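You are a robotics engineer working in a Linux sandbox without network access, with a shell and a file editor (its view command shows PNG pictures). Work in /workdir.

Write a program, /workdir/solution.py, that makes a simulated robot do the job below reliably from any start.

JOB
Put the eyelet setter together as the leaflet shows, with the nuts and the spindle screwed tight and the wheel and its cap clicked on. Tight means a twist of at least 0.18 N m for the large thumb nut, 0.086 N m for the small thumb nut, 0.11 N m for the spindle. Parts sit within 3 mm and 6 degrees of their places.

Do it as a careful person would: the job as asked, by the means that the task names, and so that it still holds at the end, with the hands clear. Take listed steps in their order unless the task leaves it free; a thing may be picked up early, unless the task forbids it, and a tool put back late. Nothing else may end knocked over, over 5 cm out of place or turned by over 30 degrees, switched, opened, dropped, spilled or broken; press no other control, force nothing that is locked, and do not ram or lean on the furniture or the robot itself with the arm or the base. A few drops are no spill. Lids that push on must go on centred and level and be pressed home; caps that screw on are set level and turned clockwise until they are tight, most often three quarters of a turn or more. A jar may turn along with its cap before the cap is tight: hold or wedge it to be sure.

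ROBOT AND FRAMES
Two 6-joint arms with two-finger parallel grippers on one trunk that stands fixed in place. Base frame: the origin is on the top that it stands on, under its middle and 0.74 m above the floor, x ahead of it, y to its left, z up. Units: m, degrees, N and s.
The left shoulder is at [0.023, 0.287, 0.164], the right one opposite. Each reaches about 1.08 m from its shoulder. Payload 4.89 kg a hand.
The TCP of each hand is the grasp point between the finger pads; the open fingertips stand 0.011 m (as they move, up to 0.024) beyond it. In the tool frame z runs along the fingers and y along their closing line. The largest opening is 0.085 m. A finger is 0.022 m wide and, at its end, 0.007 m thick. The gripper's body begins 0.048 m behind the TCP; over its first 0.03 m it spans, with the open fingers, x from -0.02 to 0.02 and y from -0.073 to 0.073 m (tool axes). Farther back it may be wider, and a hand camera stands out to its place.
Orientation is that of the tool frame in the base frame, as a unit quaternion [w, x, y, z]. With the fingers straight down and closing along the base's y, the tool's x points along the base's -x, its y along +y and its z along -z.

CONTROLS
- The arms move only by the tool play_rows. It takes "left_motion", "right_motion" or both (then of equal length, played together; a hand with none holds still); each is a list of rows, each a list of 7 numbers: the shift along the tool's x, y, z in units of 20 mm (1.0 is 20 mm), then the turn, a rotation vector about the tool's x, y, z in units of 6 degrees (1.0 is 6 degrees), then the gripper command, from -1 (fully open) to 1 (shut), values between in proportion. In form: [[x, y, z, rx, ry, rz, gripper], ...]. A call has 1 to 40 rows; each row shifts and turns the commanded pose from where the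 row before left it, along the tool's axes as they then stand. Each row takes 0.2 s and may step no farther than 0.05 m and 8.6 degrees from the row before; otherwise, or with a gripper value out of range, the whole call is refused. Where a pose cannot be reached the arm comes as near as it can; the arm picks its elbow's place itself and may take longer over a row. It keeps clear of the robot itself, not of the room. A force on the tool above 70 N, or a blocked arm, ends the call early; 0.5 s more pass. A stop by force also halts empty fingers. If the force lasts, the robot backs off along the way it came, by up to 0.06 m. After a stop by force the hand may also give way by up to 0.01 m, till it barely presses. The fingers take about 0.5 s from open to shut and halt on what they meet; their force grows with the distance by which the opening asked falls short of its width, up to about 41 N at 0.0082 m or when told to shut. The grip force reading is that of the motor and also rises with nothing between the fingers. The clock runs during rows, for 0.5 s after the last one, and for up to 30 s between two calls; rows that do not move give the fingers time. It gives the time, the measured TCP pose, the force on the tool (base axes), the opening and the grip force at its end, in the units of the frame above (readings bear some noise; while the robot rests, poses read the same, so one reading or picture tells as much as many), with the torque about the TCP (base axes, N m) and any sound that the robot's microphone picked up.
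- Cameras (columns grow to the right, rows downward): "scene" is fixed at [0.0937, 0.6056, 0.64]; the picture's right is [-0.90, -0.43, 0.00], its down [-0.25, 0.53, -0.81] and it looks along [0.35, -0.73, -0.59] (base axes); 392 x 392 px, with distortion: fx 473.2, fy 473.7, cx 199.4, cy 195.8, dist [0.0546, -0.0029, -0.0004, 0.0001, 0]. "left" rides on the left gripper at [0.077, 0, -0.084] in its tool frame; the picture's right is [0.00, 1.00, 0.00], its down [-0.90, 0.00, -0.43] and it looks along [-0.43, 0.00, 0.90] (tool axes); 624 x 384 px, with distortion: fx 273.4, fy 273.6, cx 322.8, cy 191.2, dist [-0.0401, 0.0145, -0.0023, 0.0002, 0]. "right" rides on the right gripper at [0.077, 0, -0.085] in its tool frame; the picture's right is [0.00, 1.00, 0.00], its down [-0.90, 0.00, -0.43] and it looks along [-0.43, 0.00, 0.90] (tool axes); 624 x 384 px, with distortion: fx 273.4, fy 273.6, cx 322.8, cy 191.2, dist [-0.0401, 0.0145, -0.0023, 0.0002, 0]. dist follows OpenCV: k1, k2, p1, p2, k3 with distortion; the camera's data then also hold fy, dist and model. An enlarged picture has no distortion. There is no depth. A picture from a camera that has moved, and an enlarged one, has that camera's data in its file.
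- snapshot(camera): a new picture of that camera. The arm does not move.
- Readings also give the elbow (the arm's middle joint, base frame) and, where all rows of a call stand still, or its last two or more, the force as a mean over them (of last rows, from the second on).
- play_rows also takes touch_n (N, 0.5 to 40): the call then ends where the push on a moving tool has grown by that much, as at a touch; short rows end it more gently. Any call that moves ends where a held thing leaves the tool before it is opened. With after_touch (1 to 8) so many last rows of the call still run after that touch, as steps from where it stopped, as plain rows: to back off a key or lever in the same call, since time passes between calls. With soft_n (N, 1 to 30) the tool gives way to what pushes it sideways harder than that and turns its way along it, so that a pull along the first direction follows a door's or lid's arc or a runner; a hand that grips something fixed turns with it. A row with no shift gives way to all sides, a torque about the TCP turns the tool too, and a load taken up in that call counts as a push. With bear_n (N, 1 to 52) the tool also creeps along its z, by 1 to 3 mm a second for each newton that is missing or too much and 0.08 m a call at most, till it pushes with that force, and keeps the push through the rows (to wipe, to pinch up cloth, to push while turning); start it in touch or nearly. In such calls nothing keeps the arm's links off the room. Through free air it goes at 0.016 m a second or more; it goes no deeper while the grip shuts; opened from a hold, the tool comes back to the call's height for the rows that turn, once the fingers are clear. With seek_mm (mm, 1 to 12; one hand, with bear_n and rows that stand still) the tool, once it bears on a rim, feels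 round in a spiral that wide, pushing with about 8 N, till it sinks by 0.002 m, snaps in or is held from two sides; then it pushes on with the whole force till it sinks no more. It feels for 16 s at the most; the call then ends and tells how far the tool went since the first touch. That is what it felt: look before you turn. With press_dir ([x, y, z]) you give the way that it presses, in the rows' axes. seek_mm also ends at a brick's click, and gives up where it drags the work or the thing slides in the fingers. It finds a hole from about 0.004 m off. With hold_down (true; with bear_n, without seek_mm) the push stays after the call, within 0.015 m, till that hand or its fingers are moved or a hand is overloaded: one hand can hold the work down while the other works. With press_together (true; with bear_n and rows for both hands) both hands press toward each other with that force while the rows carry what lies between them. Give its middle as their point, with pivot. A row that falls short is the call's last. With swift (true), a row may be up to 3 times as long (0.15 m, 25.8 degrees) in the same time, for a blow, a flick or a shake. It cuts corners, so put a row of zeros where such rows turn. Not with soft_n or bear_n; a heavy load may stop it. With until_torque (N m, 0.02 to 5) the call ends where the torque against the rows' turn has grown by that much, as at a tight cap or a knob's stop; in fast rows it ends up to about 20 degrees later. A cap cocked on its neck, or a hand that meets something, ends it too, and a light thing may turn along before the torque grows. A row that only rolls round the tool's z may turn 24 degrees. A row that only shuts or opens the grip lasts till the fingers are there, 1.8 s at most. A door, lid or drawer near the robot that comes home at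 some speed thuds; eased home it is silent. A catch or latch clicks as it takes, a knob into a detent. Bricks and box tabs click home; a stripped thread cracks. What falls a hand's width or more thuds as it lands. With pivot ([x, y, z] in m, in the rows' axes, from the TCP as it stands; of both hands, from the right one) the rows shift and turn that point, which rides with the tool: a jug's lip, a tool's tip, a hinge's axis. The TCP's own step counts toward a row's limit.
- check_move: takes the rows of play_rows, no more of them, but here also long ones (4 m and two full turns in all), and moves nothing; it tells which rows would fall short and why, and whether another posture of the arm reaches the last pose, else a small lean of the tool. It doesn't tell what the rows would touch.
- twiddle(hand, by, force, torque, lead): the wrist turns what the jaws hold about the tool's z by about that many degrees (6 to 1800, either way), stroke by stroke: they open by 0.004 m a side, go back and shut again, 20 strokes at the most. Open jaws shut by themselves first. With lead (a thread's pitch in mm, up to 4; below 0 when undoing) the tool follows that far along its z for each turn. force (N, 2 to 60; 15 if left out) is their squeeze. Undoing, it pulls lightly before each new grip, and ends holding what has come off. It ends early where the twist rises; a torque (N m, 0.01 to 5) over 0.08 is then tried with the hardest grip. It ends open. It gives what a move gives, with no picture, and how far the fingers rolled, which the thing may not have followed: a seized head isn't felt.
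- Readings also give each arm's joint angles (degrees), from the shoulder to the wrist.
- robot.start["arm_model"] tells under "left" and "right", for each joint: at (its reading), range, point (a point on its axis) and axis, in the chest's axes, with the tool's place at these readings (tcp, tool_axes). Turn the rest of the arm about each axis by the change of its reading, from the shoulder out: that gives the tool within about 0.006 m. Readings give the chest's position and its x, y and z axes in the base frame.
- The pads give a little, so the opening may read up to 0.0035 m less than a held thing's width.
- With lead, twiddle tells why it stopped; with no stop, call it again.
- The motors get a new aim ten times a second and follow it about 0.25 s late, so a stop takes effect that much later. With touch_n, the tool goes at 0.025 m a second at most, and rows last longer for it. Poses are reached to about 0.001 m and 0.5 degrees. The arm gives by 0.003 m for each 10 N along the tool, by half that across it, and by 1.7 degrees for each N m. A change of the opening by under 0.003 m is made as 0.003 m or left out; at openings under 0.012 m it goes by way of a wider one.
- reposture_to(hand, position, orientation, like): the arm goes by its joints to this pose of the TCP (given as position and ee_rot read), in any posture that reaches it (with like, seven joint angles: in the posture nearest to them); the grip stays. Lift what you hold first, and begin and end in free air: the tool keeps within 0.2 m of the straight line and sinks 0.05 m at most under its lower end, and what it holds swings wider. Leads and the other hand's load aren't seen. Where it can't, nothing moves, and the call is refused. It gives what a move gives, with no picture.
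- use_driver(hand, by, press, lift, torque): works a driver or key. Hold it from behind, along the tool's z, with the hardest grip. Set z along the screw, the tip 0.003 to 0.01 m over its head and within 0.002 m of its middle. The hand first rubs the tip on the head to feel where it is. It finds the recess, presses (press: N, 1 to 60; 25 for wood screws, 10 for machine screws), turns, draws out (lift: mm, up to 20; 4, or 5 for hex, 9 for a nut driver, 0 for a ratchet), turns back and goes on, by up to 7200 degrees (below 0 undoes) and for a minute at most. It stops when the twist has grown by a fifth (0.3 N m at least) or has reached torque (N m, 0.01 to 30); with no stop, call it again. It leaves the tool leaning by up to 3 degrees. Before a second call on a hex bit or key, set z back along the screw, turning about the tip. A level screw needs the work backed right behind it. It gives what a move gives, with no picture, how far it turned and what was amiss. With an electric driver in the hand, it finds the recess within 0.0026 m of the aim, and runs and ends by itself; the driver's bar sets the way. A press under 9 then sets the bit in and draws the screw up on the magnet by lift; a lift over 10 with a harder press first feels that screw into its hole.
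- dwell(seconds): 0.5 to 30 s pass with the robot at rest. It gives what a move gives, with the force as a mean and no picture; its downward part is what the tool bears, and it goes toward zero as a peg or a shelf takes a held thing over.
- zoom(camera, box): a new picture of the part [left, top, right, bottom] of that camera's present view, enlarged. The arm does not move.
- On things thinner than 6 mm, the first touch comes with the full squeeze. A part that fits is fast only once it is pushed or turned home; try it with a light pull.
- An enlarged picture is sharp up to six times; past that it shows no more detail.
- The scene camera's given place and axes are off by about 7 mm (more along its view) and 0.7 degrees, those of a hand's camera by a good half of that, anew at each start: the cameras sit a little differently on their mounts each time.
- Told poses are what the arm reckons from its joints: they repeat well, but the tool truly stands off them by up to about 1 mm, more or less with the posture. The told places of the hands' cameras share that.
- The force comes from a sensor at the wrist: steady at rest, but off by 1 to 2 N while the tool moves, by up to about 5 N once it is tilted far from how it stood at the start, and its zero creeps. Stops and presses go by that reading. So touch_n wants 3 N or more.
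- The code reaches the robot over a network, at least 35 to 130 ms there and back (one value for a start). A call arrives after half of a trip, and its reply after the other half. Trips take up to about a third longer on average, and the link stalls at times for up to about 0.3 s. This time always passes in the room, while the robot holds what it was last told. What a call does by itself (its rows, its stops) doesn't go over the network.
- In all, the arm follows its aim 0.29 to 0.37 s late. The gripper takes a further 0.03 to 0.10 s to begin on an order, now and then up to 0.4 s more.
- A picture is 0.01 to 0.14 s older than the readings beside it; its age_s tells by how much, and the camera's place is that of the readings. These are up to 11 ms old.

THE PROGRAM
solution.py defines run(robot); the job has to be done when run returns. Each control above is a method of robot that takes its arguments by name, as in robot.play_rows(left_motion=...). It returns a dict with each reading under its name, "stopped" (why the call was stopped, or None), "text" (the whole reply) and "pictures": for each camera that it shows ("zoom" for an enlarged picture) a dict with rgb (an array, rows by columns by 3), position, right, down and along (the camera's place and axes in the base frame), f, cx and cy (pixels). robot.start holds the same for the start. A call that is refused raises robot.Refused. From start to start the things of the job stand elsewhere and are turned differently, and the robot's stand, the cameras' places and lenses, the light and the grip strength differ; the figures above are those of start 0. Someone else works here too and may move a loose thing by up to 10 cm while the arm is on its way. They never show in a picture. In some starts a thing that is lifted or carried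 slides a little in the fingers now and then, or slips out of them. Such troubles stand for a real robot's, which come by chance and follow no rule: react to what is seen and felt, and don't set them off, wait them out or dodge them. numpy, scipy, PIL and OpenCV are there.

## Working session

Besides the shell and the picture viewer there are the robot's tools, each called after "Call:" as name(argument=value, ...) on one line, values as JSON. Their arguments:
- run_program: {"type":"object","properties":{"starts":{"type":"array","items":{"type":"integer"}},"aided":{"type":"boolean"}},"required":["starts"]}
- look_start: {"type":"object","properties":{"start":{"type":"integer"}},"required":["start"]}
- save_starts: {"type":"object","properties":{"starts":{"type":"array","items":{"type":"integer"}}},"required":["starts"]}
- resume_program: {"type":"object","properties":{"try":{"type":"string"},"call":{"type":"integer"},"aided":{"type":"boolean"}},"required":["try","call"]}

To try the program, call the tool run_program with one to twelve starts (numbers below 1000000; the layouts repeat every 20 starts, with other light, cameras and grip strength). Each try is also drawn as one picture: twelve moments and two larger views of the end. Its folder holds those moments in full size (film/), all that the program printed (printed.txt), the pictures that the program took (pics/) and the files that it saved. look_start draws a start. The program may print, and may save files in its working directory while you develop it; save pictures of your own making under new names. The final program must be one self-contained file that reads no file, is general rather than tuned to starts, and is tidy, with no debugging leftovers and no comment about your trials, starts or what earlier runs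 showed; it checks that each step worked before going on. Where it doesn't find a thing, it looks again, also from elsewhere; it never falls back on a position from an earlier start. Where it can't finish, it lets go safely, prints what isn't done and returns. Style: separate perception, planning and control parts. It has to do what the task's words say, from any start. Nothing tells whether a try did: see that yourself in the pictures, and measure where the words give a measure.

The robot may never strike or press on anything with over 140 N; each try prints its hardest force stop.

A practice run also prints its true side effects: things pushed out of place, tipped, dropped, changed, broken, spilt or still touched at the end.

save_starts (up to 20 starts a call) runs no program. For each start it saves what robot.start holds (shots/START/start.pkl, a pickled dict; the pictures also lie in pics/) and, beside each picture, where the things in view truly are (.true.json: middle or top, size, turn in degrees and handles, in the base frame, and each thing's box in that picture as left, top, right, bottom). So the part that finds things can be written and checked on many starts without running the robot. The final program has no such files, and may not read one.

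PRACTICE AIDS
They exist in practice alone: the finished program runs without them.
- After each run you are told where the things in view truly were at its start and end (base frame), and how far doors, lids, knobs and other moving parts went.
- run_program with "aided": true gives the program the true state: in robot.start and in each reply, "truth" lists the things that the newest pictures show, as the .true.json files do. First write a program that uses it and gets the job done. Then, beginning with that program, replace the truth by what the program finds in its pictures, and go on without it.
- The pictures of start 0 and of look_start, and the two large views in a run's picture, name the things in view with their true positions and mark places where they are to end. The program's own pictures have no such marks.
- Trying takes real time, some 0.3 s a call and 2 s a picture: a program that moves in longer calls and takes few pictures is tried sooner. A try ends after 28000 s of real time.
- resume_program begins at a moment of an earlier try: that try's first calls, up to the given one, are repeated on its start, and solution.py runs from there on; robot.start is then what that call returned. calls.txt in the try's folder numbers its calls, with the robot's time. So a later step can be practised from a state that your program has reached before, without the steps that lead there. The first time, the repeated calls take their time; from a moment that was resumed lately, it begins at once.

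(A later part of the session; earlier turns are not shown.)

```bash
cd /workdir && cat src/a_head.py src/b_shapes.py src/c_things.py
```

```text
"""Puts the eyelet setter together with two arms and their hand cameras.

Parts of this file: geometry, the models of the things, perception, planning, control, the job.
Lengths are in metres unless they are marked as millimetres; angles are in degrees.
"""
from dataclasses import dataclass, field
from functools import cached_property, lru_cache

import cv2
import numpy as np
from numpy.lib.stride_tricks import sliding_window_view
from scipy import ndimage
from scipy.spatial import cKDTree
from scipy.spatial.transform import Rotation

# ======================================================================================
# Geometry
# ======================================================================================

MM = 0.001
X, Y, Z = np.eye(3)


def unit(v):
    v = np.asarray(v, float)
    return v / np.maximum(np.linalg.norm(v, axis=-1, keepdims=True), 1e-12)


def norm(v):
    return float(np.linalg.norm(v))


def turn(axis, degrees):
    return Rotation.from_rotvec(unit(axis) * np.radians(degrees)).as_matrix()


def turn_between(a, b):
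    """The smallest rotation that takes direction a to direction b."""
    a, b = unit(a), unit(b)
    axis = np.cross(a, b)
    if norm(axis) < 1e-9:
        axis = np.cross(a, X if abs(a[0]) < 0.9 else Y)
    return turn(axis, angle_between(a, b))


def angle_between(a, b):
    return float(np.degrees(np.arccos(np.clip(unit(a) @ unit(b), -1, 1))))


def heading(v):
    return float(np.degrees(np.arctan2(v[1], v[0])))


def wrap(degrees, period=360):
    return (degrees + period / 2) % period - period / 2


class Pose:
    """A rigid frame: rotation R and origin p."""

    def __init__(self, p=(0, 0, 0), R=None):
        self.p = np.array(p, float)
        self.R = np.eye(3) if R is None else np.array(R, float)

    def __matmul__(self, other):
        return Pose(self.at(other.p), self.R @ other.R)

    def inverse(self):
        return Pose(-self.R.T @ self.p, self.R.T)

    def at(self, points):
        return np.asarray(points, float) @ self.R.T + self.p

    def local(self, points):
        return (np.asarray(points, float) - self.p) @ self.R

    def shifted(self, shift):
        return Pose(self.p + shift, self.R)

    def turned(self, rotation, about=None):
        about = self.p if about is None else about
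        return Pose(about + rotation @ (self.p - about), rotation @ self.R)

    def nudged(self, twist):
        """Shifted by twist[:3] and turned about its origin by twist[3:] (radians)."""
        return Pose(self.p + twist[:3], Rotation.from_rotvec(twist[3:]).as_matrix() @ self.R)

    @property
    def axis(self):
        return self.R[:, 2]

    @property
    def tilt(self):
        return angle_between(self.axis, Z)

    @property
    def yaw(self):
        return heading(self.R[:, 0])



# ======================================================================================
# Shapes (given in millimetres)
# ======================================================================================

def ring(radius, z, count, centre=(0, 0)):
    """Points of a level circle and its tangents there."""
    a = (np.arange(count) + 0.5) * 2 * np.pi / count
    points = np.c_[centre[0] + radius * np.cos(a), centre[1] + radius * np.sin(a), np.full(count, z)]
    return points, np.c_[-np.sin(a), np.cos(a), np.zeros(count)]


def line(a, b, spacing):
    """Points of a straight edge, short of its ends, and its direction there."""
    count = int(np.clip(norm(b - a) / spacing, 1, 48))
    t = ((np.arange(count) + 0.5) / count)[:, None]
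    return a + t * (b - a), np.tile(unit(b - a), (count, 1))


class Turned:
    """A round solid. Its profile lists (radius, height) from the foot to the top."""

    def __init__(self, *profile, centre=(0, 0)):
        self.profile = np.array(profile, float) * MM
        self.centre = np.array(centre, float) * MM
        widest = self.profile[:, 0].max()
        self.low = np.r_[self.centre - widest, self.profile[0, 1]]
        self.high = np.r_[self.centre + widest, self.profile[-1, 1]]
        self.creases = [ring(r, z, int(np.clip(r / (0.3 * MM), 12, 64)), self.centre) for r, z in self.profile]
        self.hulls = [np.vstack([ring(r0, z0, 20, self.centre)[0], ring(r1, z1, 20, self.centre)[0]])
                      for (r0, z0), (r1, z1) in zip(self.profile, self.profile[1:]) if z1 > z0]

    def contains(self, points, margin=0.0):
        r, z = self.profile.T
        radius = np.interp(points[..., 2], z + 1e-8 * np.arange(len(z)), r)
        across = np.hypot(points[..., 0] - self.centre[0], points[..., 1] - self.centre[1])
        return (across < radius + margin) & (points[..., 2] > z[0] - margin) & (points[..., 2] < z[-1] + margin)

    def flanks(self, eye):
        """The lines along which the round sides turn away from the eye."""
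        lines = []
        toward = eye[:2] - self.centre
        for (r0, z0), (r1, z1) in zip(self.profile, self.profile[1:]):
            if z1 - z0 < 2.5 * MM:
                continue
            grazing = (r0 + (r1 - r0) * (eye[2] - z0) / (z1 - z0)) / max(norm(toward), 1e-9)
            if abs(grazing) >= 1:
                continue
            for side in (1, -1):
                a = np.arctan2(toward[1], toward[0]) + side * np.arccos(grazing)
                out = np.array([np.cos(a), np.sin(a)])
                lines.append(line(np.r_[self.centre + r0 * out, z0], np.r_[self.centre + r1 * out, z1], 1.6 * MM))
        return lines


class Block:
    """A box between two corners."""

    def __init__(self, corner, opposite):
        self.low, self.high = np.minimum(corner, opposite) * MM, np.maximum(corner, opposite) * MM
        self.hulls = [np.array([np.where([i & 1, i & 2, i & 4], self.high, self.low) for i in range(8)])]

    @cached_property
    def creases(self):
        corners = self.hulls[0]
        return [line(corners[i], corners[i | bit], 2.2 * MM) for i in range(8) for bit in (1, 2, 4) if not i & bit]

    def contains(self, points, margin=0.0):
        return ((points > self.low - margin) & (points < self.high + margin)).all(axis=-1)

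    def flanks(self, eye):
        return []


def slab(length, width, height):
    return Block((-length / 2, -width / 2, 0), (length / 2, width / 2, height))


def bore(diameter, foot, top, centre=(0, 0)):
    return Turned((diameter / 2, foot), (diameter / 2, top), centre=centre)


class Shape:
    """Solids with bores through them."""

    def __init__(self, solids, bores=()):
        self.solids, self.bores = list(solids), list(bores)
        self.hulls = [hull for solid in self.solids for hull in solid.hulls]
        self.vertices = np.vstack(self.hulls)
        self.lows, self.highs = np.array([s.low for s in self.solids]), np.array([s.high for s in self.solids])
        self.low, self.high = self.lows.min(axis=0), self.highs.max(axis=0)
        self.middle = (self.low + self.high) / 2
        self.radius = float(np.linalg.norm(self.vertices - self.middle, axis=1).max())

    @cached_property
    def skin(self):
        """Points all over the surface."""
        points = [p for solid in self.solids for p, _ in solid.creases]
        for solid in self.solids:
            step = max(3 * MM, norm(solid.high - solid.low) / 45)
            axes = [np.linspace(a, b, int((b - a) / step) + 2) for a, b in zip(solid.low, solid.high)]
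            grid = np.stack(np.meshgrid(*axes), axis=-1).reshape(-1, 3)
            points.append(grid[solid.contains(grid, 0.1 * MM) & ~solid.contains(grid, -step)])
        return np.vstack(points)

    def edges(self, eye):
        """Points and tangents of all creases and of the outline as seen from the eye, hidden ones too."""
        found = [edge for part in self.solids + self.bores for edge in part.creases]
        found += [edge for solid in self.solids for edge in solid.flanks(eye)]
        return np.vstack([p for p, _ in found]), np.vstack([t for _, t in found])

    def hides(self, points, eye, margin=-0.12 * MM):
        """Which of the points lie behind this shape, grown by the margin, as seen from the eye."""
        rays = eye - points
        hidden = np.zeros(len(points), bool)
        spans = (np.array([self.lows - margin, self.highs + margin])[:, :, None] - points) / (rays + 1e-12)
        enters = np.maximum(spans.min(axis=0).max(axis=-1), 0)
        leaves = np.minimum(spans.max(axis=0).min(axis=-1), 1)
        for solid, enter, leave in zip(self.solids, enters, leaves):
            crossing = (leave > enter) & ~hidden
            if crossing.any():
                along = enter[crossing, None] + (leave - enter)[crossing, None] * np.linspace(0.1, 0.99, 20) ** 2
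                samples = points[crossing, None] + along[..., None] * rays[crossing, None]
                inside = solid.contains(samples, margin)
                for hole in self.bores:
                    inside &= ~hole.contains(samples, -margin)
                hidden[crossing] = inside.any(axis=1)
        return hidden

    def distance(self, points):
        """From each point to the nearest of the boxes around the solids."""
        outside = np.maximum(self.lows[:, None] - points, points - self.highs[:, None])
        return np.where((outside < 0).all(axis=-1), outside.max(axis=-1),
                        np.linalg.norm(np.maximum(outside, 0), axis=-1)).min(axis=0)


# ======================================================================================
# The things of the job
# ======================================================================================

@dataclass(frozen=True, eq=False)
class Kind:
    """A sort of thing. Its frame stands in the middle of its foot, with z up as it is when fitted."""
    name: str
    shape: Shape
    colour: str = None
    width: float = 0.0              # between the jaws
    hold: tuple = (0.0, 0.0)        # from where to where along z the jaws can hold it
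    tips: float = 0.0               # z of the fingertips in a straight grasp
    round: bool = True
    reversible: bool = False        # fits as well upside down
    shank: float = 0.0              # so much of it goes into a holder


def part(name, colour, solids, bores, width, hold, tips, shank=0, **traits):
    return Kind(name, Shape(solids, bores), colour, width * MM, (hold[0] * MM, hold[1] * MM), tips * MM,
                shank=shank * MM, **traits)


def thumb_nut(radius, collar):
    return Turned((collar, 0), (collar, 4), (radius, 4), (radius, 13), (radius - 1, 14))


def bar_holes(outer, inner):
    return [bore(outer, 0, 14, (48, 0)), bore(outer, 0, 14, (-48, 0)), bore(inner, 0, 14)]


FENCE = part("cloth fence", "red", [slab(71.7, 17.7, 14)], [bore(7, 0, 14, (20, 0)), bore(6.2, 0, 14, (-24, 0))],
             width=18, hold=(0, 14), tips=3, round=False, reversible=True)
DIE = part("lower die", "brass",
           [Turned((4.8, 0), (6, 1.2), (6, 16), (11, 16), (11, 27.4), (10.4, 28), (3.5, 28), (3.5, 30.2), (2, 32))], [],
           width=22, hold=(16, 28), tips=18.5, shank=16)
SMALL_NUT = part("small thumb nut", "black", [thumb_nut(11, 7)], [bore(6.7, 0, 14)], width=22, hold=(4, 13), tips=3)
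SPRING = part("return spring", "steel", [Turned((10.3, 0), (10.3, 39))], [bore(14.6, 0, 39)],
              width=20.6, hold=(0, 40), tips=30, reversible=True)
RAM = part("ram plate", "steel", [slab(127.5, 31.5, 14)], bar_holes(13.6, 13.1),
           width=32, hold=(0, 14), tips=3, round=False, reversible=True)
BUFFER = part("buffer", "orange", [Turned((10, 0), (11, 1), (11, 11), (10, 12))], [bore(13, 0, 12)],
              width=22, hold=(1, 11), tips=2.5, reversible=True)
PUNCH = part("top punch", "black", [Turned((5, 0), (6, 1), (6, 26), (10, 26), (10, 36.4), (9.4, 37))], [],
             width=20, hold=(26, 37), tips=28, shank=26)
YOKE = part("yoke", "green", [slab(127.6, 33.5, 14)], bar_holes(9.2, 13.3),
            width=34, hold=(0, 14), tips=3, round=False, reversible=True)
LARGE_NUT = part("large thumb nut", "brass", [thumb_nut(14, 9)], [bore(8.6, 0, 14)], width=28, hold=(4, 13), tips=3)
SPINDLE = part("spindle", "steel",
               [Turned((4.6, 0), (5.6, 1.2), (5.6, 22), (13, 22), (13, 42), (5, 42), (5, 55), (4, 56))], [],
               width=26, hold=(22, 42), tips=31, shank=22)
WHEEL = part("hand wheel", "black",
             [Turned((29, 0), (29, 12), (27, 14), (9.5, 14), (9.5, 16), (3.5, 16), (3.5, 20.2), (2.7, 21))], [],
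             width=58, hold=(0, 12), tips=3)
CAP = part("hub cap", "red", [Turned((9.5, 0), (9.5, 8.5), (7, 12))], [], width=19, hold=(0, 8.5), tips=1.5)

COLUMN = (5.9, 22), (5.9, 96.2), (5, 97.1), (3.9, 97.1), (3.9, 123), (3, 123.9)
BASE = Kind("base", Shape([slab(109.35, 149.15, 22), Turned(*COLUMN, centre=(-12, 48)), Turned(*COLUMN, centre=(-12, -48)),
                           Turned((2.5, 22), (2.5, 37.9), (1.7, 38.7), centre=(36, 24)),
                           Turned((2.85, 22), (2.85, 47), (2, 47.8), centre=(36, -20))],
                          [bore(13, 0, 22, (-12, 0))]), "green", round=False)
HOLDER = Kind("holder", Shape([Turned((16, 0), (16, 28))], [bore(13.3, 0, 28)]), "wood")
HELD_DIE = Kind("die in its holder", Shape([Turned((16, 0), (16, 28), (11, 28), (11, 39.4), (10.4, 40), (3.5, 40),
                                                   (3.5, 42.2), (2, 44))]), "brass")
MAT = Kind("mat", Shape([slab(520, 700, 9)]), round=False)
LEAFLET = Kind("leaflet", Shape([Block((0, -210, -4), (328, 210, 0))]), round=False)
MAST = Kind("mast", Shape([Turned((46, 0), (46, 30), (26, 30), (26, 900), centre=(-10, 0)), Block((-80, -28, 0), (76, 28, 125))]))
ARM_FOOT = Kind("arm's foot", Shape([Turned((80, 0), (80, 230))]))

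WIDEST_GAP = 0.085


def tip_reach(gap):
    """How far the fingertips stand beyond the TCP."""
    return float(np.interp(gap / MM, [0, 20, 30, 40, 50, 60, 70, 85], [24.1, 24, 23.5, 22.5, 21, 18.9, 16.3, 10.7])) * MM


def finger_boxes(gap):
    """The fingers and their links in the tool frame."""
    half, tip = gap / 2 / MM, tip_reach(gap) / MM
    boxes = []
    for side in (1, -1):
        boxes += [Block((-11, side * half, tip), (11, side * (half + 7.5), tip - 38)),
                  Block((-11, side * half, tip - 6), (11, side * (half + 15), tip - 38)),
                  Block((-14, side * half, tip - 32), (14, side * (half + 29), tip - 57)),
                  Block((-19, side * half, -32), (19, side * max(half + 29, 55), -48))]
    return boxes + [Block((-20, -75, -48), (20, 75, -103))]


def gripper_shape(gap):
    return Shape(finger_boxes(gap) + [Block((-56, -15, -84), (-28, 15, -123)), Block((62, -15, -80), (101, 15, -122)),
                                      Block((-38, -38, -103), (62, 38, -190))])


@dataclass(eq=False)
class Thing:
    kind: Kind
    pose: Pose
    score: float = 0.0

    @property
    def middle(self):
        return self.pose.at(self.kind.shape.middle)

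    @property
    def foot(self):
        return float(self.pose.at(self.kind.shape.vertices)[:, 2].min())

    @property
    def skin(self):
        return self.pose.at(self.kind.shape.skin)

    def overlaps(self, other):
        """Whether the two could not both be where they are."""
        if norm(self.middle - other.middle) > self.kind.shape.radius + other.kind.shape.radius:
            return False
        return any(np.any([solid.contains(a.pose.local(b.skin), -0.5 * MM) for solid in a.kind.shape.solids], axis=0).mean() > 0.08
                   or a.kind.shape.solids[0].contains(a.pose.local(b.middle)) for a, b in ((self, other), (other, self)))

    def hides(self, points, eye, margin):
        return self.kind.shape.hides(self.pose.local(points), self.pose.local(eye), margin)
```

```bash
cd /workdir && cat src/d_see.py src/e_find.py
```

```text
# ======================================================================================
# Perception: pictures, and fitting shapes to their edges
# ======================================================================================

def told_camera(picture):
    axes = np.array([picture["right"], picture["down"], picture["along"]]).T
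    return Pose(picture["position"], Rotation.from_matrix(axes).as_matrix())


@dataclass
class CameraFix:
    """How a hand's camera really sits, in the frame in which it is told to sit."""
    pose: Pose = field(default_factory=Pose)


class View:
    """A picture without distortion, and the camera that took it."""

    def __init__(self, picture, fix, tool, gap):
        self.picture, self.fix, self.tool, self.gap = picture, fix, tool, gap
        self.rgb = np.ascontiguousarray(picture["rgb"])
        self.f, self.centre = picture["f"], np.array([picture["cx"], picture["cy"]])
        self.size = np.array(self.rgb.shape[1::-1])
        self.told = told_camera(picture)
        self.smooth = cv2.GaussianBlur(self.rgb.astype(np.float32), (0, 0), 0.8)
        self.fingers = Thing(Kind("fingers", Shape(finger_boxes(gap))), tool)

    @property
    def pose(self):
        return self.told @ self.fix.pose

    @cached_property
    def colours(self):
        return colour_masks(self)

    def shrunk(self, scale):
        rgb = cv2.resize(self.rgb, None, fx=scale, fy=scale, interpolation=cv2.INTER_AREA)
        cx, cy = (self.centre + 0.5) * scale - 0.5
        return View({**self.picture, "rgb": rgb, "f": self.f * scale, "cx": cx, "cy": cy}, self.fix, self.tool, self.gap)

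    def project(self, points):
        seen = self.pose.local(points)
        return seen[..., :2] / np.maximum(seen[..., 2:], 1e-3) * self.f + self.centre

    def shows(self, pixels, border=3):
        return ((pixels > border) & (pixels < self.size - 1 - border)).all(axis=-1)

    def pixel_size(self, point):
        return max(float(self.pose.local(point)[2]), 0.02) / self.f

    def on_level(self, pixels, z):
        """Where the rays through the pixels meet the level z."""
        pose = self.pose
        flat = (np.asarray(pixels, float) - self.centre) / self.f
        rays = np.concatenate([flat, np.ones_like(flat[..., :1])], axis=-1) @ pose.R.T
        return pose.p + rays * (z - pose.p[2]) / np.minimum(rays[..., 2:], -0.05)

    def sample(self, image, pixels):
        pixels = pixels.astype(np.float32)
        return cv2.remap(image, pixels[..., 0], pixels[..., 1], cv2.INTER_LINEAR, borderMode=cv2.BORDER_REPLICATE)

    def cover(self, things, grown=0):
        """The pixels that the things take up, and those so many pixels around them."""
        mask = np.zeros(self.rgb.shape[:2], np.uint8)
        for thing in things:
            for hull in thing.kind.shape.hulls:
                pixels = np.clip(self.project(thing.pose.at(hull)), -2e4, 2e4)
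                cv2.fillConvexPoly(mask, cv2.convexHull(pixels.round().astype(np.int32)), 1)
        if grown:
            mask = cv2.dilate(mask, cv2.getStructuringElement(cv2.MORPH_ELLIPSE, (2 * grown + 1, 2 * grown + 1)))
        return mask.astype(bool)

    def outline(self, thing, others=()):
        """The points of a thing's edges that this picture shows, and their tangents, in the thing's frame."""
        eye = self.pose.p
        points, tangents = thing.kind.shape.edges(thing.pose.local(eye))
        rays = unit(points - thing.pose.local(eye))
        keep = self.shows(self.project(thing.pose.at(points))) & (np.abs((rays * tangents).sum(axis=1)) < 0.98)
        points, tangents = points[keep], tangents[keep]
        keep = ~thing.kind.shape.hides(points, thing.pose.local(eye))
        toward = unit(eye - thing.middle)
        for other in (self.fingers, *others):
            apart = norm(np.cross(other.middle - thing.middle, toward))
            if other is not thing and apart < other.kind.shape.radius + thing.kind.shape.radius:
                margin = 1.0 * MM if other is self.fingers else -0.12 * MM
                keep[keep] = ~other.hides(thing.pose.at(points[keep]), eye, margin)
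        return points[keep], tangents[keep]

    def normals(self, points, tangents):
        pixels = self.project(points)
        along = unit(self.project(points + tangents * 0.1 * MM) - pixels)
        return pixels, np.c_[-along[:, 1], along[:, 0]]

    def nearest_edges(self, pixels, normals, reach):
        """Along each normal: how many pixels away the likeliest edge lies, and how clear it is (0 to 1)."""
        steps = np.arange(-reach - 2, reach + 3)
        along = np.c_[normals[:, 1], -normals[:, 0]]
        strips = [self.sample(self.smooth, (pixels + side * along)[:, None] + normals[:, None] * steps[:, None])
                  for side in (-1.5, 0, 1.5)]
        profile = sum(strips) / 3
        across = np.linalg.norm(profile[:, 2:] - profile[:, :-2], axis=2) / 2
        askew = np.linalg.norm(strips[2] - strips[0], axis=2)[:, 2:-2] / 3
        slope, steps = across[:, 1:-1], steps[2:-2]
        peak = (slope >= across[:, :-2]) & (slope > across[:, 2:])
        clear = peak * slope ** 2 / (slope ** 2 + (2 * askew) ** 2 + 9)
        best = (clear * slope / (slope + 5) * np.exp(-(steps / reach) ** 2)).argmax(axis=1)
        rows = np.arange(len(best))
        a, b, c = (across[rows, best + k] for k in range(3))
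        return steps[best] + np.clip((a - c) / np.minimum(2 * (a - 2 * b + c), -1e-6), -0.5, 0.5), clear[rows, best]


def leeway(across=50.0, up=0.4, tilt=0.15, spin=30.0):
    """How far a pose may be off: millimetres along, and degrees about, the level axes and the vertical."""
    return np.r_[across * MM, across * MM, up * MM, np.radians([tilt, tilt, spin])]


def twist_between(a, b):
    return np.r_[b.p - a.p, Rotation.from_matrix(b.R @ a.R.T).as_rotvec()]


def edge_equations(view, pose, points, tangents, reach):
    """How the edge points move with a twist of the pose and of the camera, where they should go, and their weight."""
    points = pose.at(points)
    pixels, normals = view.normals(points, tangents @ pose.R.T)
    size = view.pixel_size(points.mean(axis=0))
    offsets, clear = view.nearest_edges(pixels, normals, int(np.clip(np.ceil(reach / size), 2, 40)))
    seen = view.pose.local(points)
    in_camera = np.c_[normals, -(normals * seen[:, :2]).sum(axis=1) / seen[:, 2]] * view.f / seen[:, 2:]
    in_world = in_camera @ view.pose.R.T
    turned = view.fix.pose.R.T
    jacobian = np.c_[in_world, np.cross(points - pose.p, in_world), -in_camera @ turned,
                     -np.cross(seen, in_camera) @ turned]
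    noise = max(0.6, 0.15 * MM / size)
    return jacobian / noise, offsets / noise, clear * min(1.0, 60 / len(points)), np.full(len(points), reach / size / noise)


def fit(views, things, spread, reach=2.0 * MM, others=(), near=None, fix=None):
    """Moves the things, as one body, till their edges lie on those of the pictures; gives their new poses.

    spread says how far they may be off, and near = (point, distance) favours the edges around a point.
    With fix, the camera's mount is put right as well.
    """
    first = Pose(things[0].middle)
    frame, relative = first, [first.inverse() @ thing.pose for thing in things]
    unknowns = 12 if fix else 6
    stiffness = 1 / np.r_[spread, [6 * MM] * 3, np.radians([0.6] * 3)][:unknowns] ** 2
    reaches = np.r_[np.geomspace(reach, 0.3 * MM, 4 + int(np.log2(1 + reach / MM))), 0.3 * MM]
    for step, reach in enumerate(reaches):
        if step % 3 == 0:
            moved = [Thing(thing.kind, frame @ pose) for thing, pose in zip(things, relative)]
            outlines = []
            for view in views:
                found = [(pose, *view.outline(thing, [*moved, *others])) for thing, pose in zip(moved, relative)]
                points = np.vstack([pose.at(p) for pose, p, _ in found])
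                if len(points) >= 8:
                    outlines.append((view, points, np.vstack([t @ pose.R.T for pose, _, t in found])))
        if not outlines:
            break
        equations = [edge_equations(view, frame, points, tangents, reach) for view, points, tangents in outlines]
        jacobian, offsets, weights, scale = (np.concatenate(column) for column in zip(*equations))
        jacobian = jacobian[:, :unknowns]
        if near:
            apart = np.linalg.norm(frame.at(np.vstack([points for _, points, _ in outlines])) - near[0], axis=1)
            weights = weights * 4 / (1 + (apart / near[1]) ** 4)
        so_far = np.r_[twist_between(first, frame), twist_between(Pose(), fix.pose) if fix else []]
        change = np.zeros(unknowns)
        for shrink in 0.7 ** np.arange(1, 7):
            robust = weights / (1 + ((offsets - jacobian @ change) / np.maximum(1.0, scale * shrink)) ** 2)
            change = np.linalg.solve(jacobian.T @ (jacobian * robust[:, None]) + np.diag(stiffness),
                                     jacobian.T @ (robust * offsets) - stiffness * so_far)
        frame = frame.nudged(change[:6])
        if fix:
            fix.pose = fix.pose.nudged(change[6:])
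    return [frame @ pose for pose in relative]


# ======================================================================================
# Perception: finding things
# ======================================================================================

DIRECTIONS = 8


def colour_masks(view):
    """Where the picture could show each material, glare and reflections allowed for."""
    hue, sat, value = cv2.split(cv2.cvtColor(view.smooth / 255, cv2.COLOR_RGB2HSV))

    def tint(first, last, palest, deepest=1.0):
        return ((hue - first) % 360 < last - first) & (sat >= palest) & (sat <= deepest)

    white = (value > 0.9) & (sat < 0.14)
    return {"red": tint(-25, 13, 0.1), "orange": tint(10, 35, 0.38), "brass": tint(25, 75, 0.1) | white,
            "green": tint(100, 182, 0.15), "wood": tint(20, 65, 0.1, 0.7) | white,
            "black": (value < 0.38) | ((sat < 0.24) & (value < 0.75)),
            "steel": (sat < 0.22) | tint(185, 260, 0) | tint(15, 65, 0, 0.55) | (value < 0.3),
            "mat": tint(190, 226, 0.12, 0.52) & (value > 0.3),
            "table": tint(22, 66, 0.03, 0.58) & (value > 0.4)}


def edge_maps(view):
    """For each of some directions, how clear an edge lies across it at or beside each pixel; and the edges' strength."""
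    dx, dy = (cv2.Sobel(view.smooth, cv2.CV_32F, *order, scale=1 / 8) for order in ((1, 0), (0, 1)))
    xx, yy, xy = (dx * dx).sum(axis=2), (dy * dy).sum(axis=2), (dx * dy).sum(axis=2)
    power = np.hypot(xx - yy, 2 * xy)
    angle = np.arctan2(2 * xy, xx - yy) / 2
    grid = np.stack(np.meshgrid(*map(np.arange, view.size)), axis=-1)
    step = np.stack([np.cos(angle), np.sin(angle)], axis=-1)
    ridge = (power >= view.sample(power, grid + step)) & (power >= view.sample(power, grid - step))
    clear = ridge * power / (power + 40)
    maps = [cv2.dilate(clear * np.cos(angle - k * np.pi / DIRECTIONS) ** 12, np.ones((3, 3))) for k in range(DIRECTIONS)]
    return np.array([cv2.GaussianBlur(m.astype(np.float32), (0, 0), 0.7) for m in maps]), np.sqrt(power)


def match(views, thing, others=()):
    """How well a thing is borne out by the pictures, from 0 to 1; None if they show too little of it."""
    found, colours = [], []
    for view in views:
        points, tangents = view.outline(thing, others)
        if len(points) < 25:
            continue
        pixels, normals = view.normals(thing.pose.at(points), tangents @ thing.pose.R.T)
        slack = max(0.9, 0.35 * MM / view.pixel_size(thing.middle))
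        offsets, clear = view.nearest_edges(pixels, normals, int(np.ceil(1.5 * slack)))
        found.append(clear * np.exp(-0.5 * (offsets / slack) ** 2))
        holes = [Thing(Kind("hole", Shape([hole])), thing.pose) for hole in thing.kind.shape.bores]
        face = view.cover([thing]) & ~view.cover([view.fingers, *holes])
        colours.append(view.colours[thing.kind.colour][face])
    if not found:
        return None
    colours = np.concatenate(colours)
    return float(np.concatenate(found).mean() * min(1.0, (colours.sum() + 1) / (len(colours) + 1) / 0.65))


def attitudes(kind, stage):
    """The ways in which a thing may lie. Stage 0: as it is laid out; 1: fallen over; 2: leaning on something."""
    step = min(15.0, 0.25 / kind.shape.radius)
    half_turn = not kind.round and kind is not FENCE

    def around(rotation, step=step, whole=360):
        return [turn(Z, yaw) @ rotation for yaw in np.arange(0, whole, step)]

    if not kind.round:
        tilts = [[np.eye(3)], [turn(X, 90)], [turn(X, a) for a in (30, 60, 120, 150)]][stage]
        return [R for tilt in tilts for R in around(tilt, whole=180 if half_turn else 360)]
    if kind is SPINDLE:
        return [around(turn(Y, 90)), [np.eye(3), turn(Y, 180)], around(turn(Y, 70)) + around(turn(Y, 110))][stage]
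    if stage == 0:
        return [np.eye(3)]
    if stage == 1:
        return around(turn(Y, 90), whole=180) if kind.reversible else around(turn(Y, 90)) + [turn(Y, 180)]
    return [R for tilt in range(18, 80 if kind.reversible else 170, 18) for R in around(turn(Y, tilt), 24)]


class Search:
    """One picture, prepared for the search of things that lie on the bench."""

    PAD = 130

    def __init__(self, view, bench, known):
        self.bench = bench
        middle = view.on_level(view.size / 2, 0)
        self.view = view = view.shrunk(min(1.0, view.pixel_size(middle) / (0.9 * MM)))
        maps, strength = edge_maps(view)
        on_mat = view.cover([bench.mat])
        plain = np.where(on_mat, view.colours["mat"], view.colours["table"])
        plain |= view.cover([bench.mat], 3) & ~cv2.erode(on_mat.astype(np.uint8), np.ones((7, 7))).astype(bool)
        odd = (~plain | (strength > 25)).astype(np.uint8)
        hidden = view.cover([view.fingers, *known], 2)
        places = view.on_level(np.stack(np.meshgrid(*map(np.arange, view.size)), axis=-1), 0)
        self.free = cv2.morphologyEx(odd, cv2.MORPH_CLOSE, np.ones((5, 5))).astype(bool) & ~hidden & bench.holds(places)
        maps[:, view.cover([view.fingers, *known])] = 0.25
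        self.maps = np.pad(maps, ((0, 0), (self.PAD,) * 2, (self.PAD,) * 2), constant_values=0.25)

    def strike_out(self, thing):
        self.free &= ~self.view.cover([thing], 2)

    def windows(self, colour):
        """Boxes of pixels in which the middle of a thing of that colour could be."""
        mask = cv2.morphologyEx((self.free & self.view.colours[colour]).astype(np.uint8), cv2.MORPH_CLOSE, np.ones((15, 15)))
        mask = cv2.morphologyEx(mask, cv2.MORPH_OPEN, np.ones((7, 7)))
        for rows, columns in ndimage.find_objects(ndimage.label(mask)[0]):
            us, vs = (np.linspace(s.start, s.stop, (s.stop - s.start) // 50 + 2).astype(int) for s in (columns, rows))
            for u0, u1 in zip(us, us[1:]):
                for v0, v1 in zip(vs, vs[1:]):
                    if mask[v0:v1, u0:u1].sum() > 40:
                        yield u0, v0, u1, v1

    def guesses(self, kind, rotations):
        """For each window the best rough pose."""
        view, shape = self.view, kind.shape
        for u0, v0, u1, v1 in self.windows(kind.colour):
            anchor = np.array([u0 + u1, v0 + v1]) // 2
            floor = self.bench.floor(view.on_level(anchor, 15 * MM))
            best = None
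            for rotation in rotations:
                height = floor - ((shape.vertices - shape.middle) @ rotation[2]).min()
                pose = Pose(view.on_level(anchor, height) - rotation @ shape.middle, rotation)
                points, tangents = rough_outline(shape, tuple(np.round(unit(pose.local(view.pose.p) - shape.middle) * 6)))
                pixels, normals = view.normals(pose.at(points), tangents @ rotation.T)
                bins = np.round(np.arctan2(normals[:, 1], normals[:, 0]) / np.pi * DIRECTIONS).astype(int) % DIRECTIONS
                corners = np.clip(np.round(pixels - anchor), -self.PAD, self.PAD).astype(int) + self.PAD + [u0, v0]
                total = sliding_window_view(self.maps, (v1 - v0, u1 - u0), axis=(1, 2))[
                    bins, corners[:, 1], corners[:, 0]].mean(axis=0)
                if best is None or total.max() > best.score:
                    v, u = np.unravel_index(total.argmax(), total.shape)
                    middle = view.on_level([u0 + u, v0 + v], height)
                    best = Thing(kind, Pose(middle - rotation @ shape.middle, rotation), float(total.max()))
            yield best


@lru_cache(maxsize=None)
def rough_outline(shape, direction):
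    """Some of the edge points that a shape shows from afar."""
    eye = shape.middle + 0.4 * unit(direction)
    points, tangents = shape.edges(eye)
    shown = np.flatnonzero(~shape.hides(points, eye) & (np.abs(tangents @ unit(direction)) < 0.97))
    shown = shown[np.linspace(0, len(shown) - 1, min(len(shown), 90)).astype(int)]
    return points[shown], tangents[shown]


def confirm(views, guess, others, spread):
    """Fits a guess to the pictures that show it, and scores it."""
    views = [view for view in views if view.shows(view.project(guess.middle), -20)]
    thing = Thing(guess.kind, fit(views, [guess], spread, 2.5 * MM, others)[0])
    thing.score = match(views, thing, others) or 0.0
    return thing
```

```bash
cd /workdir && cat src/f_plan.py src/g_control.py dev/util.py dev/e10.py dev/h.py dev/cal.py dev/det.py dev/detsum.py dev/stub1.py
```

```text
# ======================================================================================
# Planning
# ======================================================================================

DOWN = np.diag([-1.0, 1.0, -1.0])


def pointing(yaw, pitch=0.0):
    """The tool pointing down, with its camera behind it as seen along the heading yaw, and pitched back."""
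    return turn(Z, yaw) @ turn(Y, pitch) @ DOWN


class Arm:
    """The build of one arm, as far as the choice of poses and paths needs it."""

    def __init__(self, start, side):
        model = start["arm_model"][side]
        chest = Pose(start["chest position"], np.array(start["chest axes"]).T)
        axes = Rotation.from_matrix(chest.R @ np.array(model["tool_axes"]).T).as_matrix()
        self.tool_at_start = Pose(start[side + "_position"], axes)
        self.foot = chest.at(model["point"][0])
        self.outward = float(np.sign(self.foot[1]))

    def facing(self, pose):
        """The heading of the plane in which the arm bends."""
        reach = (pose.p - pose.axis * 0.242 - self.foot)[:2]
        return heading(reach) + self.outward * np.degrees(np.arcsin(min(1.0, 0.134 / norm(reach))))

    def wrist(self, pose):
        """The middles of the three wrist housings."""
        sideways = turn(Z, self.facing(pose)) @ Y
        last = pose.p - pose.axis * 0.242
        middle = last - 0.1 * unit(np.cross(pose.axis, sideways))
        return np.array([last, middle, middle + 0.127 * self.outward * sideways])

    def angles(self, pose):
        """The tool's lean from straight down, and its yaw as the last joint counts it."""
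        lean = turn_between(-Z, pose.axis)
        yaw, facing = heading(-(lean.T @ pose.R)[:, 0]), self.facing(pose)
        return Rotation.from_matrix(lean).as_rotvec(), facing + wrap(yaw - facing)

    def roll(self, pose):
        """How far the last joint is from the middle of its range."""
        return self.angles(pose)[1] - self.facing(pose)

    def path(self, start, goals, step, spin=7.8):
        """Poses, a row apart, along straight lines; the last joint never passes the end of its range."""
        poses = []
        for goal in goals:
            (lean0, yaw0), (lean1, yaw1) = self.angles(start), self.angles(goal)
            leaning = np.degrees(norm(lean1 - lean0))
            count = int(np.ceil(max(norm(goal.p - start.p) / step, leaning / (0.8 * spin), 1e-9)))
            room = count * np.sqrt(max(spin ** 2 - (leaning / count) ** 2, 0)) / (1.0 if leaning < 2 else 1.25)
            swept = np.clip(yaw1 - yaw0, -room, room)
            for t in np.arange(1, count + 1) / count:
                lean = Rotation.from_rotvec(lean0 + t * (lean1 - lean0)).as_matrix()
                poses.append(Pose(start.p + t * (goal.p - start.p), lean @ pointing(yaw0 + t * swept)))
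            rest, last = yaw1 - yaw0 - swept, poses[-1]
            rolls = int(np.ceil(abs(rest) / (2.8 * spin) - 1e-9))
            poses += [last.turned(turn(-last.axis, rest * (i + 1) / rolls)) for i in range(rolls)]
            start = goal
        return poses


def camera_pose(mount, target, distance, yaw, pitch):
    """The tool pose at which its camera sees the target from that far, clear of the fingers."""
    axes = pointing(yaw, pitch)
    return Pose(np.asarray(target) - axes @ (turn(Y, 11) @ mount.axis * distance + mount.p), axes)


def eye_pose(mount, eye, target):
    """The tool pose at which its camera, at eye, has the things that lie as far ahead as target in clear view."""
    slope = np.degrees(np.arctan2(target[0] - eye[0], eye[2] - target[2]))
    axes = pointing(0, angle_between(turn(Y, 11) @ mount.axis, Z) - slope)
    return Pose(np.asarray(eye) - axes @ mount.p, axes)

# ======================================================================================
# Control
# ======================================================================================

ROW_SHIFT, ROW_TURN, MOST_ROWS = 0.02, 6.0, 40


def rows_between(start, poses, grip):
    """The rows of play_rows that lead from start through the poses."""
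    rows = []
    for pose in poses:
        step = start.inverse() @ pose
        spin = np.degrees(Rotation.from_matrix(step.R).as_rotvec())
        rows.append(np.r_[step.p / ROW_SHIFT, spin / ROW_TURN, grip].round(7).tolist())
        start = pose
    return rows


class Hand:
    """One arm: its commanded pose (aim), its readings, and the moves that it can make."""

    def __init__(self, robot, side):
        self.robot, self.side = robot, side
        self.arm = Arm(robot.start, side)
        self.grip = -1.0
        self.read(robot.start)
        self.aim = self.pose
        self.doubt = 1.0
        picture = robot.start["pictures"][side]
        self.lens = picture["f"], np.array([picture["cx"], picture["cy"]]), np.array(picture["rgb"].shape[1::-1])
        self.told_mount = self.arm.tool_at_start.inverse() @ told_camera(picture)
        self.fix = CameraFix()

    # ---- readings

    def read(self, reply):
        w, x, y, z = reply[self.side + "_ee_rot"]
        self.pose = Pose(reply[self.side + "_position"], Rotation.from_quat([x, y, z, w]).as_matrix())
        self.force = np.array(reply[self.side + "_force"])
        self.torque = np.array(reply[self.side + "_wrist_torque"])
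        self.gap = reply[self.side + "_finger_gap"]
        self.squeeze = reply[self.side + "_grip_force"]
        self.stopped = reply["stopped"]
        self.reply = reply

    def learn_aim(self):
        """Takes a reading in free air as one more noisy measure of the commanded pose."""
        miss = np.r_[self.pose.p - self.aim.p, Rotation.from_matrix(self.pose.R @ self.aim.R.T).as_rotvec()]
        if norm(miss[:3]) > 2.5 * MM or norm(miss[3:]) > np.radians(1.5):
            self.doubt = 100.0
        gain = self.doubt / (self.doubt + 1)
        self.aim = self.aim.nudged(gain * miss)
        self.doubt = gain + 0.02

    def lose_aim(self):
        """After a call that moved the commanded pose by itself."""
        self.aim, self.doubt = self.pose, 10.0

    def rest(self, seconds=0.5):
        self.read(self.robot.dwell(seconds=seconds))

    # ---- moves

    def play(self, poses, **options):
        """Runs one call through the poses; True if nothing stopped it."""
        rows = rows_between(self.aim, poses, self.grip)
        self.read(self.robot.play_rows(**{self.side + "_motion": rows}, **options))
        self.aim = poses[-1]
        return self.stopped is None

    def travel(self, *goals, step=0.04):
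        """Goes through the goals in free air; True if the hand arrived."""
        poses = self.arm.path(self.aim, goals, step)
        for first in range(0, len(poses), MOST_ROWS):
            if not self.play(poses[first:first + MOST_ROWS]):
                self.lose_aim()
                return False
        if norm(self.pose.p - self.aim.p) > 2.5 * MM or angle_between(self.pose.R[:, 0], self.aim.R[:, 0]) > 1.5:
            self.rest(1.0)
        self.learn_aim()
        return norm(self.pose.p - goals[-1].p) < 4 * MM and angle_between(self.pose.R[:, 0], goals[-1].R[:, 0]) < 3

    def settle(self, goal, within=0.3 * MM):
        """Nudges the hand until it reads close to the goal, measured across the tool."""
        for _ in range(3):
            if norm(goal.local(self.pose.p)[:2]) < within and norm(self.pose.p - goal.p) < 1.5 * MM:
                return
            self.travel(goal.shifted(-goal.axis * MM), goal)

    def feel(self, shift, newtons=4.0, step=2 * MM):
        """Goes along the shift until something is felt; True if it was."""
        start, count = self.aim, int(np.clip(np.ceil(norm(shift) / step), 1, MOST_ROWS))
        if self.play([start.shifted(shift * (i + 1) / count) for i in range(count)], touch_n=newtons):
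            return False
        self.aim = start.shifted(unit(shift) * ((self.pose.p - start.p) @ unit(shift)))
        self.doubt += 0.3
        return True

    def bear(self, newtons, rows=3, **options):
        """Pushes along the tool with a steady force."""
        self.play([self.aim] * rows, bear_n=newtons, **options)
        self.lose_aim()

    def jaws(self, gap):
        self.grip = float(np.clip(1 - 2 * gap / WIDEST_GAP, -1, 1))
        self.play([self.aim])

    def can_reach(self, *goals):
        poses = self.arm.path(self.aim, goals, step=0.15, spin=30.0)
        rows = rows_between(self.aim, poses, self.grip)
        try:
            return "fall short" not in self.robot.check_move(**{self.side + "_motion": rows})["text"]
        except self.robot.Refused:
            return False

    # ---- camera

    @property
    def camera(self):
        return self.pose @ self.told_mount @ self.fix.pose

    def photo(self, point, width):
        """An enlarged picture that shows about this width around a point."""
        f, centre, size = self.lens
        seen = self.camera.local(point)
        half = np.clip(f * width / seen[2], size[0] / 6, size[0]) * size / size[0] / 2
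        middle = np.clip(centre + f * seen[:2] / seen[2], half, size - half)
        box = [float(v) for v in (*(middle - half), *(middle + half))]
        picture = self.robot.zoom(camera=self.side, box=box)["pictures"]["zoom"]
        return View(picture, self.fix, told_camera(picture) @ self.told_mount.inverse(), self.gap)


import pickle
def save(name,v):
    cv2.imwrite(name+'.png',v.rgb[:,:,::-1]); pickle.dump(dict(v.picture,tool=(v.tool.p,v.tool.R),gap=v.gap),open(name+'.pkl','wb'))
def run(robot):
    L=Hand(robot,'left'); R=Hand(robot,'right')
    pickle.dump(robot.start['truth'],open('truth.pkl','wb'))
    tr=[t for t in robot.start['truth'] if t['name']=='leaflet'][0]['centre']; B=np.array([tr[0]-0.254,tr[1],0.009])
    park={h:Pose([0.45,h.arm.outward*0.50,0.36],DOWN) for h in (L,R)}
    R.travel(park[R]); h=L
    print(h.travel(eye_pose(h.told_mount,[0.28,0.0,0.56],[0.36,0,0]))); save('wide',h.photo(h.camera.at([0,0,0.4]),2))
    for h in (L,R):
        s=h.arm.outward
        f=h.arm.facing(Pose(B+[0,0,0.2],DOWN))
        for k,(yaw,dx,dy,z) in enumerate([(-120,0.0,0.0,0.27),(0,0.03,0.04,0.17),(120,-0.02,0.0,0.18),(0,0.02,-0.06,0.29)]):
            ok=h.travel(Pose(B+turn(Z,f+yaw)@[dx,dy,z],pointing(f+yaw))); save(f'c{h.side[0]}{k}',h.photo(B+[0,0,0.04],0.30))
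        for k,x in enumerate((0.14,-0.04,-0.22)):
            for ex in (0.0,0.06,0.12):
                eye=np.array([B[0]-0.09+0.4*x+ex,B[1]+s*0.15,0.46])
                g=eye_pose(h.told_mount,eye,B+[x,0,0])
                if h.can_reach(g): break
            ok=h.travel(g); ok or print("fail",x)
            for j,y in enumerate((0.19,-0.19)): save(f't{h.side[0]}{k}{j}',h.photo(B+[x,s*y,0],0.42))
        if h is L: print(h.travel(park[h]))
    save('truthpic',h.photo(B,2)); pickle.dump(robot.dwell(seconds=0.5).get('truth'),open('truth2.pkl','wb'))
import sys,pickle,glob,json,time,os
os.chdir('/workdir')
for f in sorted(glob.glob('src/[a-f]_*.py')): exec(compile(open(f).read(),f,'exec'))
def rundir(n): return glob.glob(f'runs/01[23]_start{n}')[0]
def load(f,fix=None):
    p=pickle.load(open(f,'rb')); return View(p,fix or CameraFix(),Pose(*p['tool']),p['gap'])
def truth(n):
    out=[]
    L=[pickle.load(open(rundir(n)+'/'+k,'rb')) for k in ('truth2.pkl','truth.pkl')]
    for f in glob.glob(f'shots/{n%20}/pics/*.true.json'):
        d=json.load(open(f)); L.append(d if isinstance(d,list) else d['things'])
    for l in L:
        for t in l or []:
            if not any(o['name']==t['name'] and norm(np.subtract(o['centre'],t['centre']))<0.005 for o in out): out.append(t)
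    return out
def overlay(v,things,sc=1.,others=(),label=True):
    im=cv2.resize(v.rgb[:,:,::-1].copy(),None,fx=sc,fy=sc,interpolation=cv2.INTER_CUBIC)
    for t in things:
        P,_=v.outline(t,[*things,*others])
        for u in v.project(t.pose.at(P)): cv2.circle(im,tuple(np.round((u+.5)*sc-.5).astype(int)),0 if sc<1.5 else 1,(255,0,255),-1)
        if len(P) and label: cv2.putText(im,f'{t.kind.name.split()[-1]} {t.score:.2f}',tuple((v.project(t.middle)*sc+[8,-14]).astype(int)),0,0.4,(0,0,0),1)
    return im
def mont(ims,cols,out='pics/m1.png',sc=1):
    ims=[cv2.resize(i,None,fx=sc,fy=sc,interpolation=cv2.INTER_AREA) for i in ims]
    h=max(i.shape[0] for i in ims); w=max(i.shape[1] for i in ims); o=np.zeros((-(-len(ims)//cols)*h,cols*w,3),np.uint8)
    for k,i in enumerate(ims): o[k//cols*h:k//cols*h+i.shape[0],k%cols*w:k%cols*w+i.shape[1]]=i
    cv2.imwrite(out,o)
NAMES={k.name:k for k in (FENCE,DIE,SPRING,BUFFER,RAM,PUNCH,YOKE,LARGE_NUT,SMALL_NUT,SPINDLE,WHEEL,CAP)}
def tiles(n):
    C=pickle.load(open('dev/cal.pkl','rb')); out=[]
    for side in 'lr':
        c=C[n,side]; fix=CameraFix(Pose(c[0],c[1])); out+=[load(f,fix) for f in sorted(glob.glob(f'{rundir(n)}/t{side}[0-9]*.pkl'))]
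    return out,Thing(BASE,Pose(c[2],c[3]))
exec(open('/workdir/dev/h.py').read())
out={}
for n in range(20,40):
    B=[t for t in truth(n) if t['name']=='setter base'][0]['centre']; s=''
    for side in 'lr':
        t0=time.time(); fix=CameraFix(); vs=[load(f'{rundir(n)}/c{side}{k}.pkl',fix) for k in range(4)]
        b=Thing(BASE,Pose([B[0],B[1],.009]))
        b.pose=fit(vs,[b],leeway(50,.01,.01,5),reach=12*MM,fix=fix)[0]
        b.pose=fit(vs,[b],leeway(50,.01,.01,5),reach=2*MM,fix=fix)[0]
        d=[(fit([v],[b],leeway(5,5,.01,2),reach=1*MM)[0].p-b.pose.p)/MM for v in vs]
        out[n,side]=(fix.pose.p,fix.pose.R,b.pose.p,b.pose.R)
        tw=twist_between(Pose(),fix.pose)
        s+=f' | {np.round((b.pose.p[:2]-B[:2])/MM,1)} {b.pose.yaw:.2f} {np.round(tw[:3]/MM,1)}  dev{np.abs(d).max(0).round(2)}'
    print(n,s)
print(time.time()-t0)
pickle.dump(out,open('dev/cal.pkl','wb'))
exec(open('/workdir/dev/h.py').read())
class Bench:
    def __init__(s,b):
        s.mat=Thing(MAT,Pose(b.pose.p+[.09,0,-.009])); s.leaf=Thing(LEAFLET,Pose(b.pose.p+[.157,0,0],turn(Y,-54)))
    def floor(s,p): return .009 if (np.abs(s.mat.pose.local(p)[:2])<[.26,.35]).all() else 0.
    def holds(s,p): return (p[...,0]>0.02)&(np.abs(p[...,1]-s.mat.pose.p[1])<.42)
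res={}
for n in map(int,sys.argv[1:]):
    vs,b=tiles(n); bench=Bench(b); t0=time.time()
    known=[b,bench.leaf,Thing(MAST,Pose())]+[Thing(ARM_FOOT,Pose([.06,y,0])) for y in(.42,-.42)]
    S=[Search(v,bench,known) for v in vs]; tr=truth(n); t1=time.time()-t0
    for kind in [HOLDER,HELD_DIE]+[k for k in NAMES.values() if k is not DIE]:
        G=sorted((g for s in S for g in s.guesses(kind,attitudes(kind,0))),key=lambda g:-g.score); out=[]
        for g in G:
            if len(out)>=6: break
            if any(norm(g.middle-o.middle)<.004 and (kind is not FENCE or abs(wrap(g.pose.yaw-o.pose.yaw))<90) and (kind is not SPINDLE or g.pose.axis@o.pose.axis>0) for o in out): continue
            out.append(confirm(vs,g,known,leeway(5,.5,.3,10))); out[-1].rough=g.score
        for o in out:
            near=min(tr,key=lambda t:norm(o.middle[:2]-t['centre'][:2])); d=norm(o.middle[:2]-near['centre'][:2])
            ok=(d<.003 and (near['name']==kind.name or kind is HELD_DIE and near['name']=='lower die')) or (kind is HOLDER and d>.02 and abs(o.middle[0]-b.pose.p[0]-.1)<.003)
            res.setdefault(kind.name,[]).append((ok,o.score,o.rough,n,near['name'] if d<.03 else '-'))
    print(n,round(t1,1),round(time.time()-t0,1),end='; ')
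pickle.dump(res,open(f'/tmp/det{sys.argv[1]}.pkl','wb'))
import pickle,numpy as np
a,b=(pickle.load(open(f'/tmp/det{n}.pkl','rb')) for n in (20,30)); print()
for k in a:
    r=a[k]+b[k]; T=sorted([x for x in r if x[0]],key=lambda x:x[1]); F=sorted([x for x in r if not x[0]],key=lambda x:-x[1])
    print(f'{k:18s} n={len(T)} low',[(round(x[1],2),x[3]) for x in T[:4]],'med',round(np.median([x[1] for x in T]),2),'rough min',round(min(x[2] for x in T),2),'false',[(round(x[1],2),x[3],x[4][-6:]) for x in F[:3]])
import pickle
WIDEST_GAP=0.085
DOWN=np.diag([-1.,1.,-1.])
def told_camera(picture):
    axes=np.array([picture["right"],picture["down"],picture["along"]]).T
    return Pose(picture["position"],Rotation.from_matrix(axes).as_matrix())
class CameraFix:
    pose=Pose()
class View:
    def __init__(s,pic,fix,tool,gap): s.pic=dict(pic,tool=(tool.p,tool.R),gap=gap)
def save(name,v):
    cv2.imwrite(name+'.png',v.pic['rgb'][:,:,::-1]); pickle.dump(v.pic,open(name+'.pkl','wb'))
def tip_reach(gap): return float(np.interp(gap,[0,.02,.03,.04,.05,.06,.07,.085],[.0241,.024,.0235,.0225,.021,.0189,.0163,.0107]))
def pointing(yaw,pitch=0.): return turn(Z,yaw)@turn(Y,pitch)@DOWN
class Arm:
    def __init__(self,start,side):
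        model=start["arm_model"][side]
        chest=Pose(start["chest position"],np.array(start["chest axes"]).T)
        self.tool_at_start=Pose(start[side+"_position"],Rotation.from_matrix(chest.R@np.array(model["tool_axes"]).T).as_matrix())
        self.foot=chest.at(model["point"][0])
        self.outward=np.sign(self.foot[1])
    def facing(self,pose):
        reach=(pose.p-pose.axis*0.24-self.foot)[:2]
        return heading(reach)+self.outward*np.degrees(np.arcsin(min(1,0.133/norm(reach))))
    def angles(self,pose):
        lean=turn_between(-Z,pose.axis)
        yaw=heading(-(lean.T@pose.R)[:,0]); facing=self.facing(pose)
        return Rotation.from_matrix(lean).as_rotvec(), facing+wrap(yaw-facing)
    def path(self,start,goals,step,spin=7.8):
        poses=[]
        for goal in goals:
            (lean0,yaw0),(lean1,yaw1)=self.angles(start),self.angles(goal)
            leaning=np.degrees(norm(lean1-lean0))
            count=int(np.ceil(max(norm(goal.p-start.p)/step,leaning/(0.8*spin),1e-9)))
            room=count*np.sqrt(max(spin**2-(leaning/count)**2,0))/(1.0 if leaning<2 else 1.25)
            swept=np.clip(yaw1-yaw0,-room,room)
            for t in np.arange(1,count+1)/count:
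                poses.append(Pose(start.p+t*(goal.p-start.p),Rotation.from_rotvec(lean0+t*(lean1-lean0)).as_matrix()@pointing(yaw0+t*swept)))
            left=yaw1-yaw0-swept; rolls=int(np.ceil(abs(left)/(2.8*spin)-1e-9))
            last=poses[-1]
            poses+=[last.turned(turn(-last.axis,left*(i+1)/rolls)) for i in range(rolls)]
            start=goal
        return poses
BASE={'left':np.array([0.37984,-0.13958,0.009]),'right':np.array([0.37948,-0.14046,0.009])}
PARK={'left':Pose([0.42,0.28,0.33],DOWN),'right':Pose([0.42,-0.54,0.33],DOWN)}
def st(h,tag):
    print(tag,h.side,np.round((h.pose.p-BASE[h.side]*[1,1,0])*1000,1),'F',h.force,'T',h.torque,'gap',h.gap,h.squeeze,'t',h.reply['time_s'],h.stopped, {k:v for k,v in h.reply.items() if not k.startswith(('left','right','chest','text','time','stopped','pictures','truth'))})
def pick(h,xy,tipz,yaw,width,gap=0.,name=None):
    z=tipz+tip_reach(width)
    h.travel(Pose([*h.pose.p[:2],max(0.2,h.pose.p[2])],h.aim.R),Pose([*xy,0.2],pointing(yaw))); h.jaws(width+0.014)
    h.travel(Pose([*xy,z+0.04],pointing(yaw))); h.feel(-Z*0.04,5,0.004); st(h,'down'); h.jaws(gap); st(h,'grip')
    h.travel(Pose([*xy,0.2],pointing(yaw)),step=0.02); st(h,'up')
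    if name: save(name+'_in',h.photo(h.pose.at([0,0,0.018]),0.16 if name in('ram','yoke') else 0.1 if name in ('fence','wheel') else 0.06))
def side(h,o,name,w=0.08):
    s=h.arm.outward
    T=turn(Z,-s*90)@turn(Y,-64.6)@DOWN if 0 else turn(Z,s*90)@turn(Y,-64.6)@DOWN
    P=np.array([0.38,-0.14+s*0.1,0.30])
    h.travel(Pose(P,pointing(-s*80)))
    c=P+[0,-s*0.19,-0.04]
    back=o.aim
    o.travel(Pose(c-T@[0.077,0,-0.084],T)); save(name+'_side',o.photo(h.pose.at([0,0,0.022]),w)); pickle.dump((h.pose.p,h.pose.R),open(name+'_tool.pkl','wb'))
    o.travel(back)
def over(h,xy,z,yaw):
    g=Pose([*(BASE[h.side][:2]+np.array(xy)*MM),z],pointing(yaw))
    h.travel(Pose([*g.p[:2],0.22],g.R),g); h.settle(g); st(h,'over'); return g
def leave(h,width):
    h.jaws(width+0.008); st(h,'open'); h.travel(Pose([*h.aim.p[:2],0.22],h.aim.R),step=0.02)
def check(h,name,z=0.06): save(name,h.photo(BASE[h.side]+[0,0,z],0.25))
class Resumed:
    def __init__(s,robot,n=0):
        s.r=robot; s.start={**pickle.load(open(f'/workdir/shots/{n}/start.pkl','rb'))}
    def __getattr__(s,k): return getattr(s.r,k)
def hands(robot,gl=-1.,gr=-1.):
    print('start keys',[k for k in robot.start if not k.startswith(('left','right','chest'))])
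    rr=Resumed(robot); out=[]
    for side,g in (('left',gl),('right',gr)):
        h=Hand(rr,side); h.read(robot.start); h.aim=h.pose; h.grip=g; out.append(h)
    return out
```

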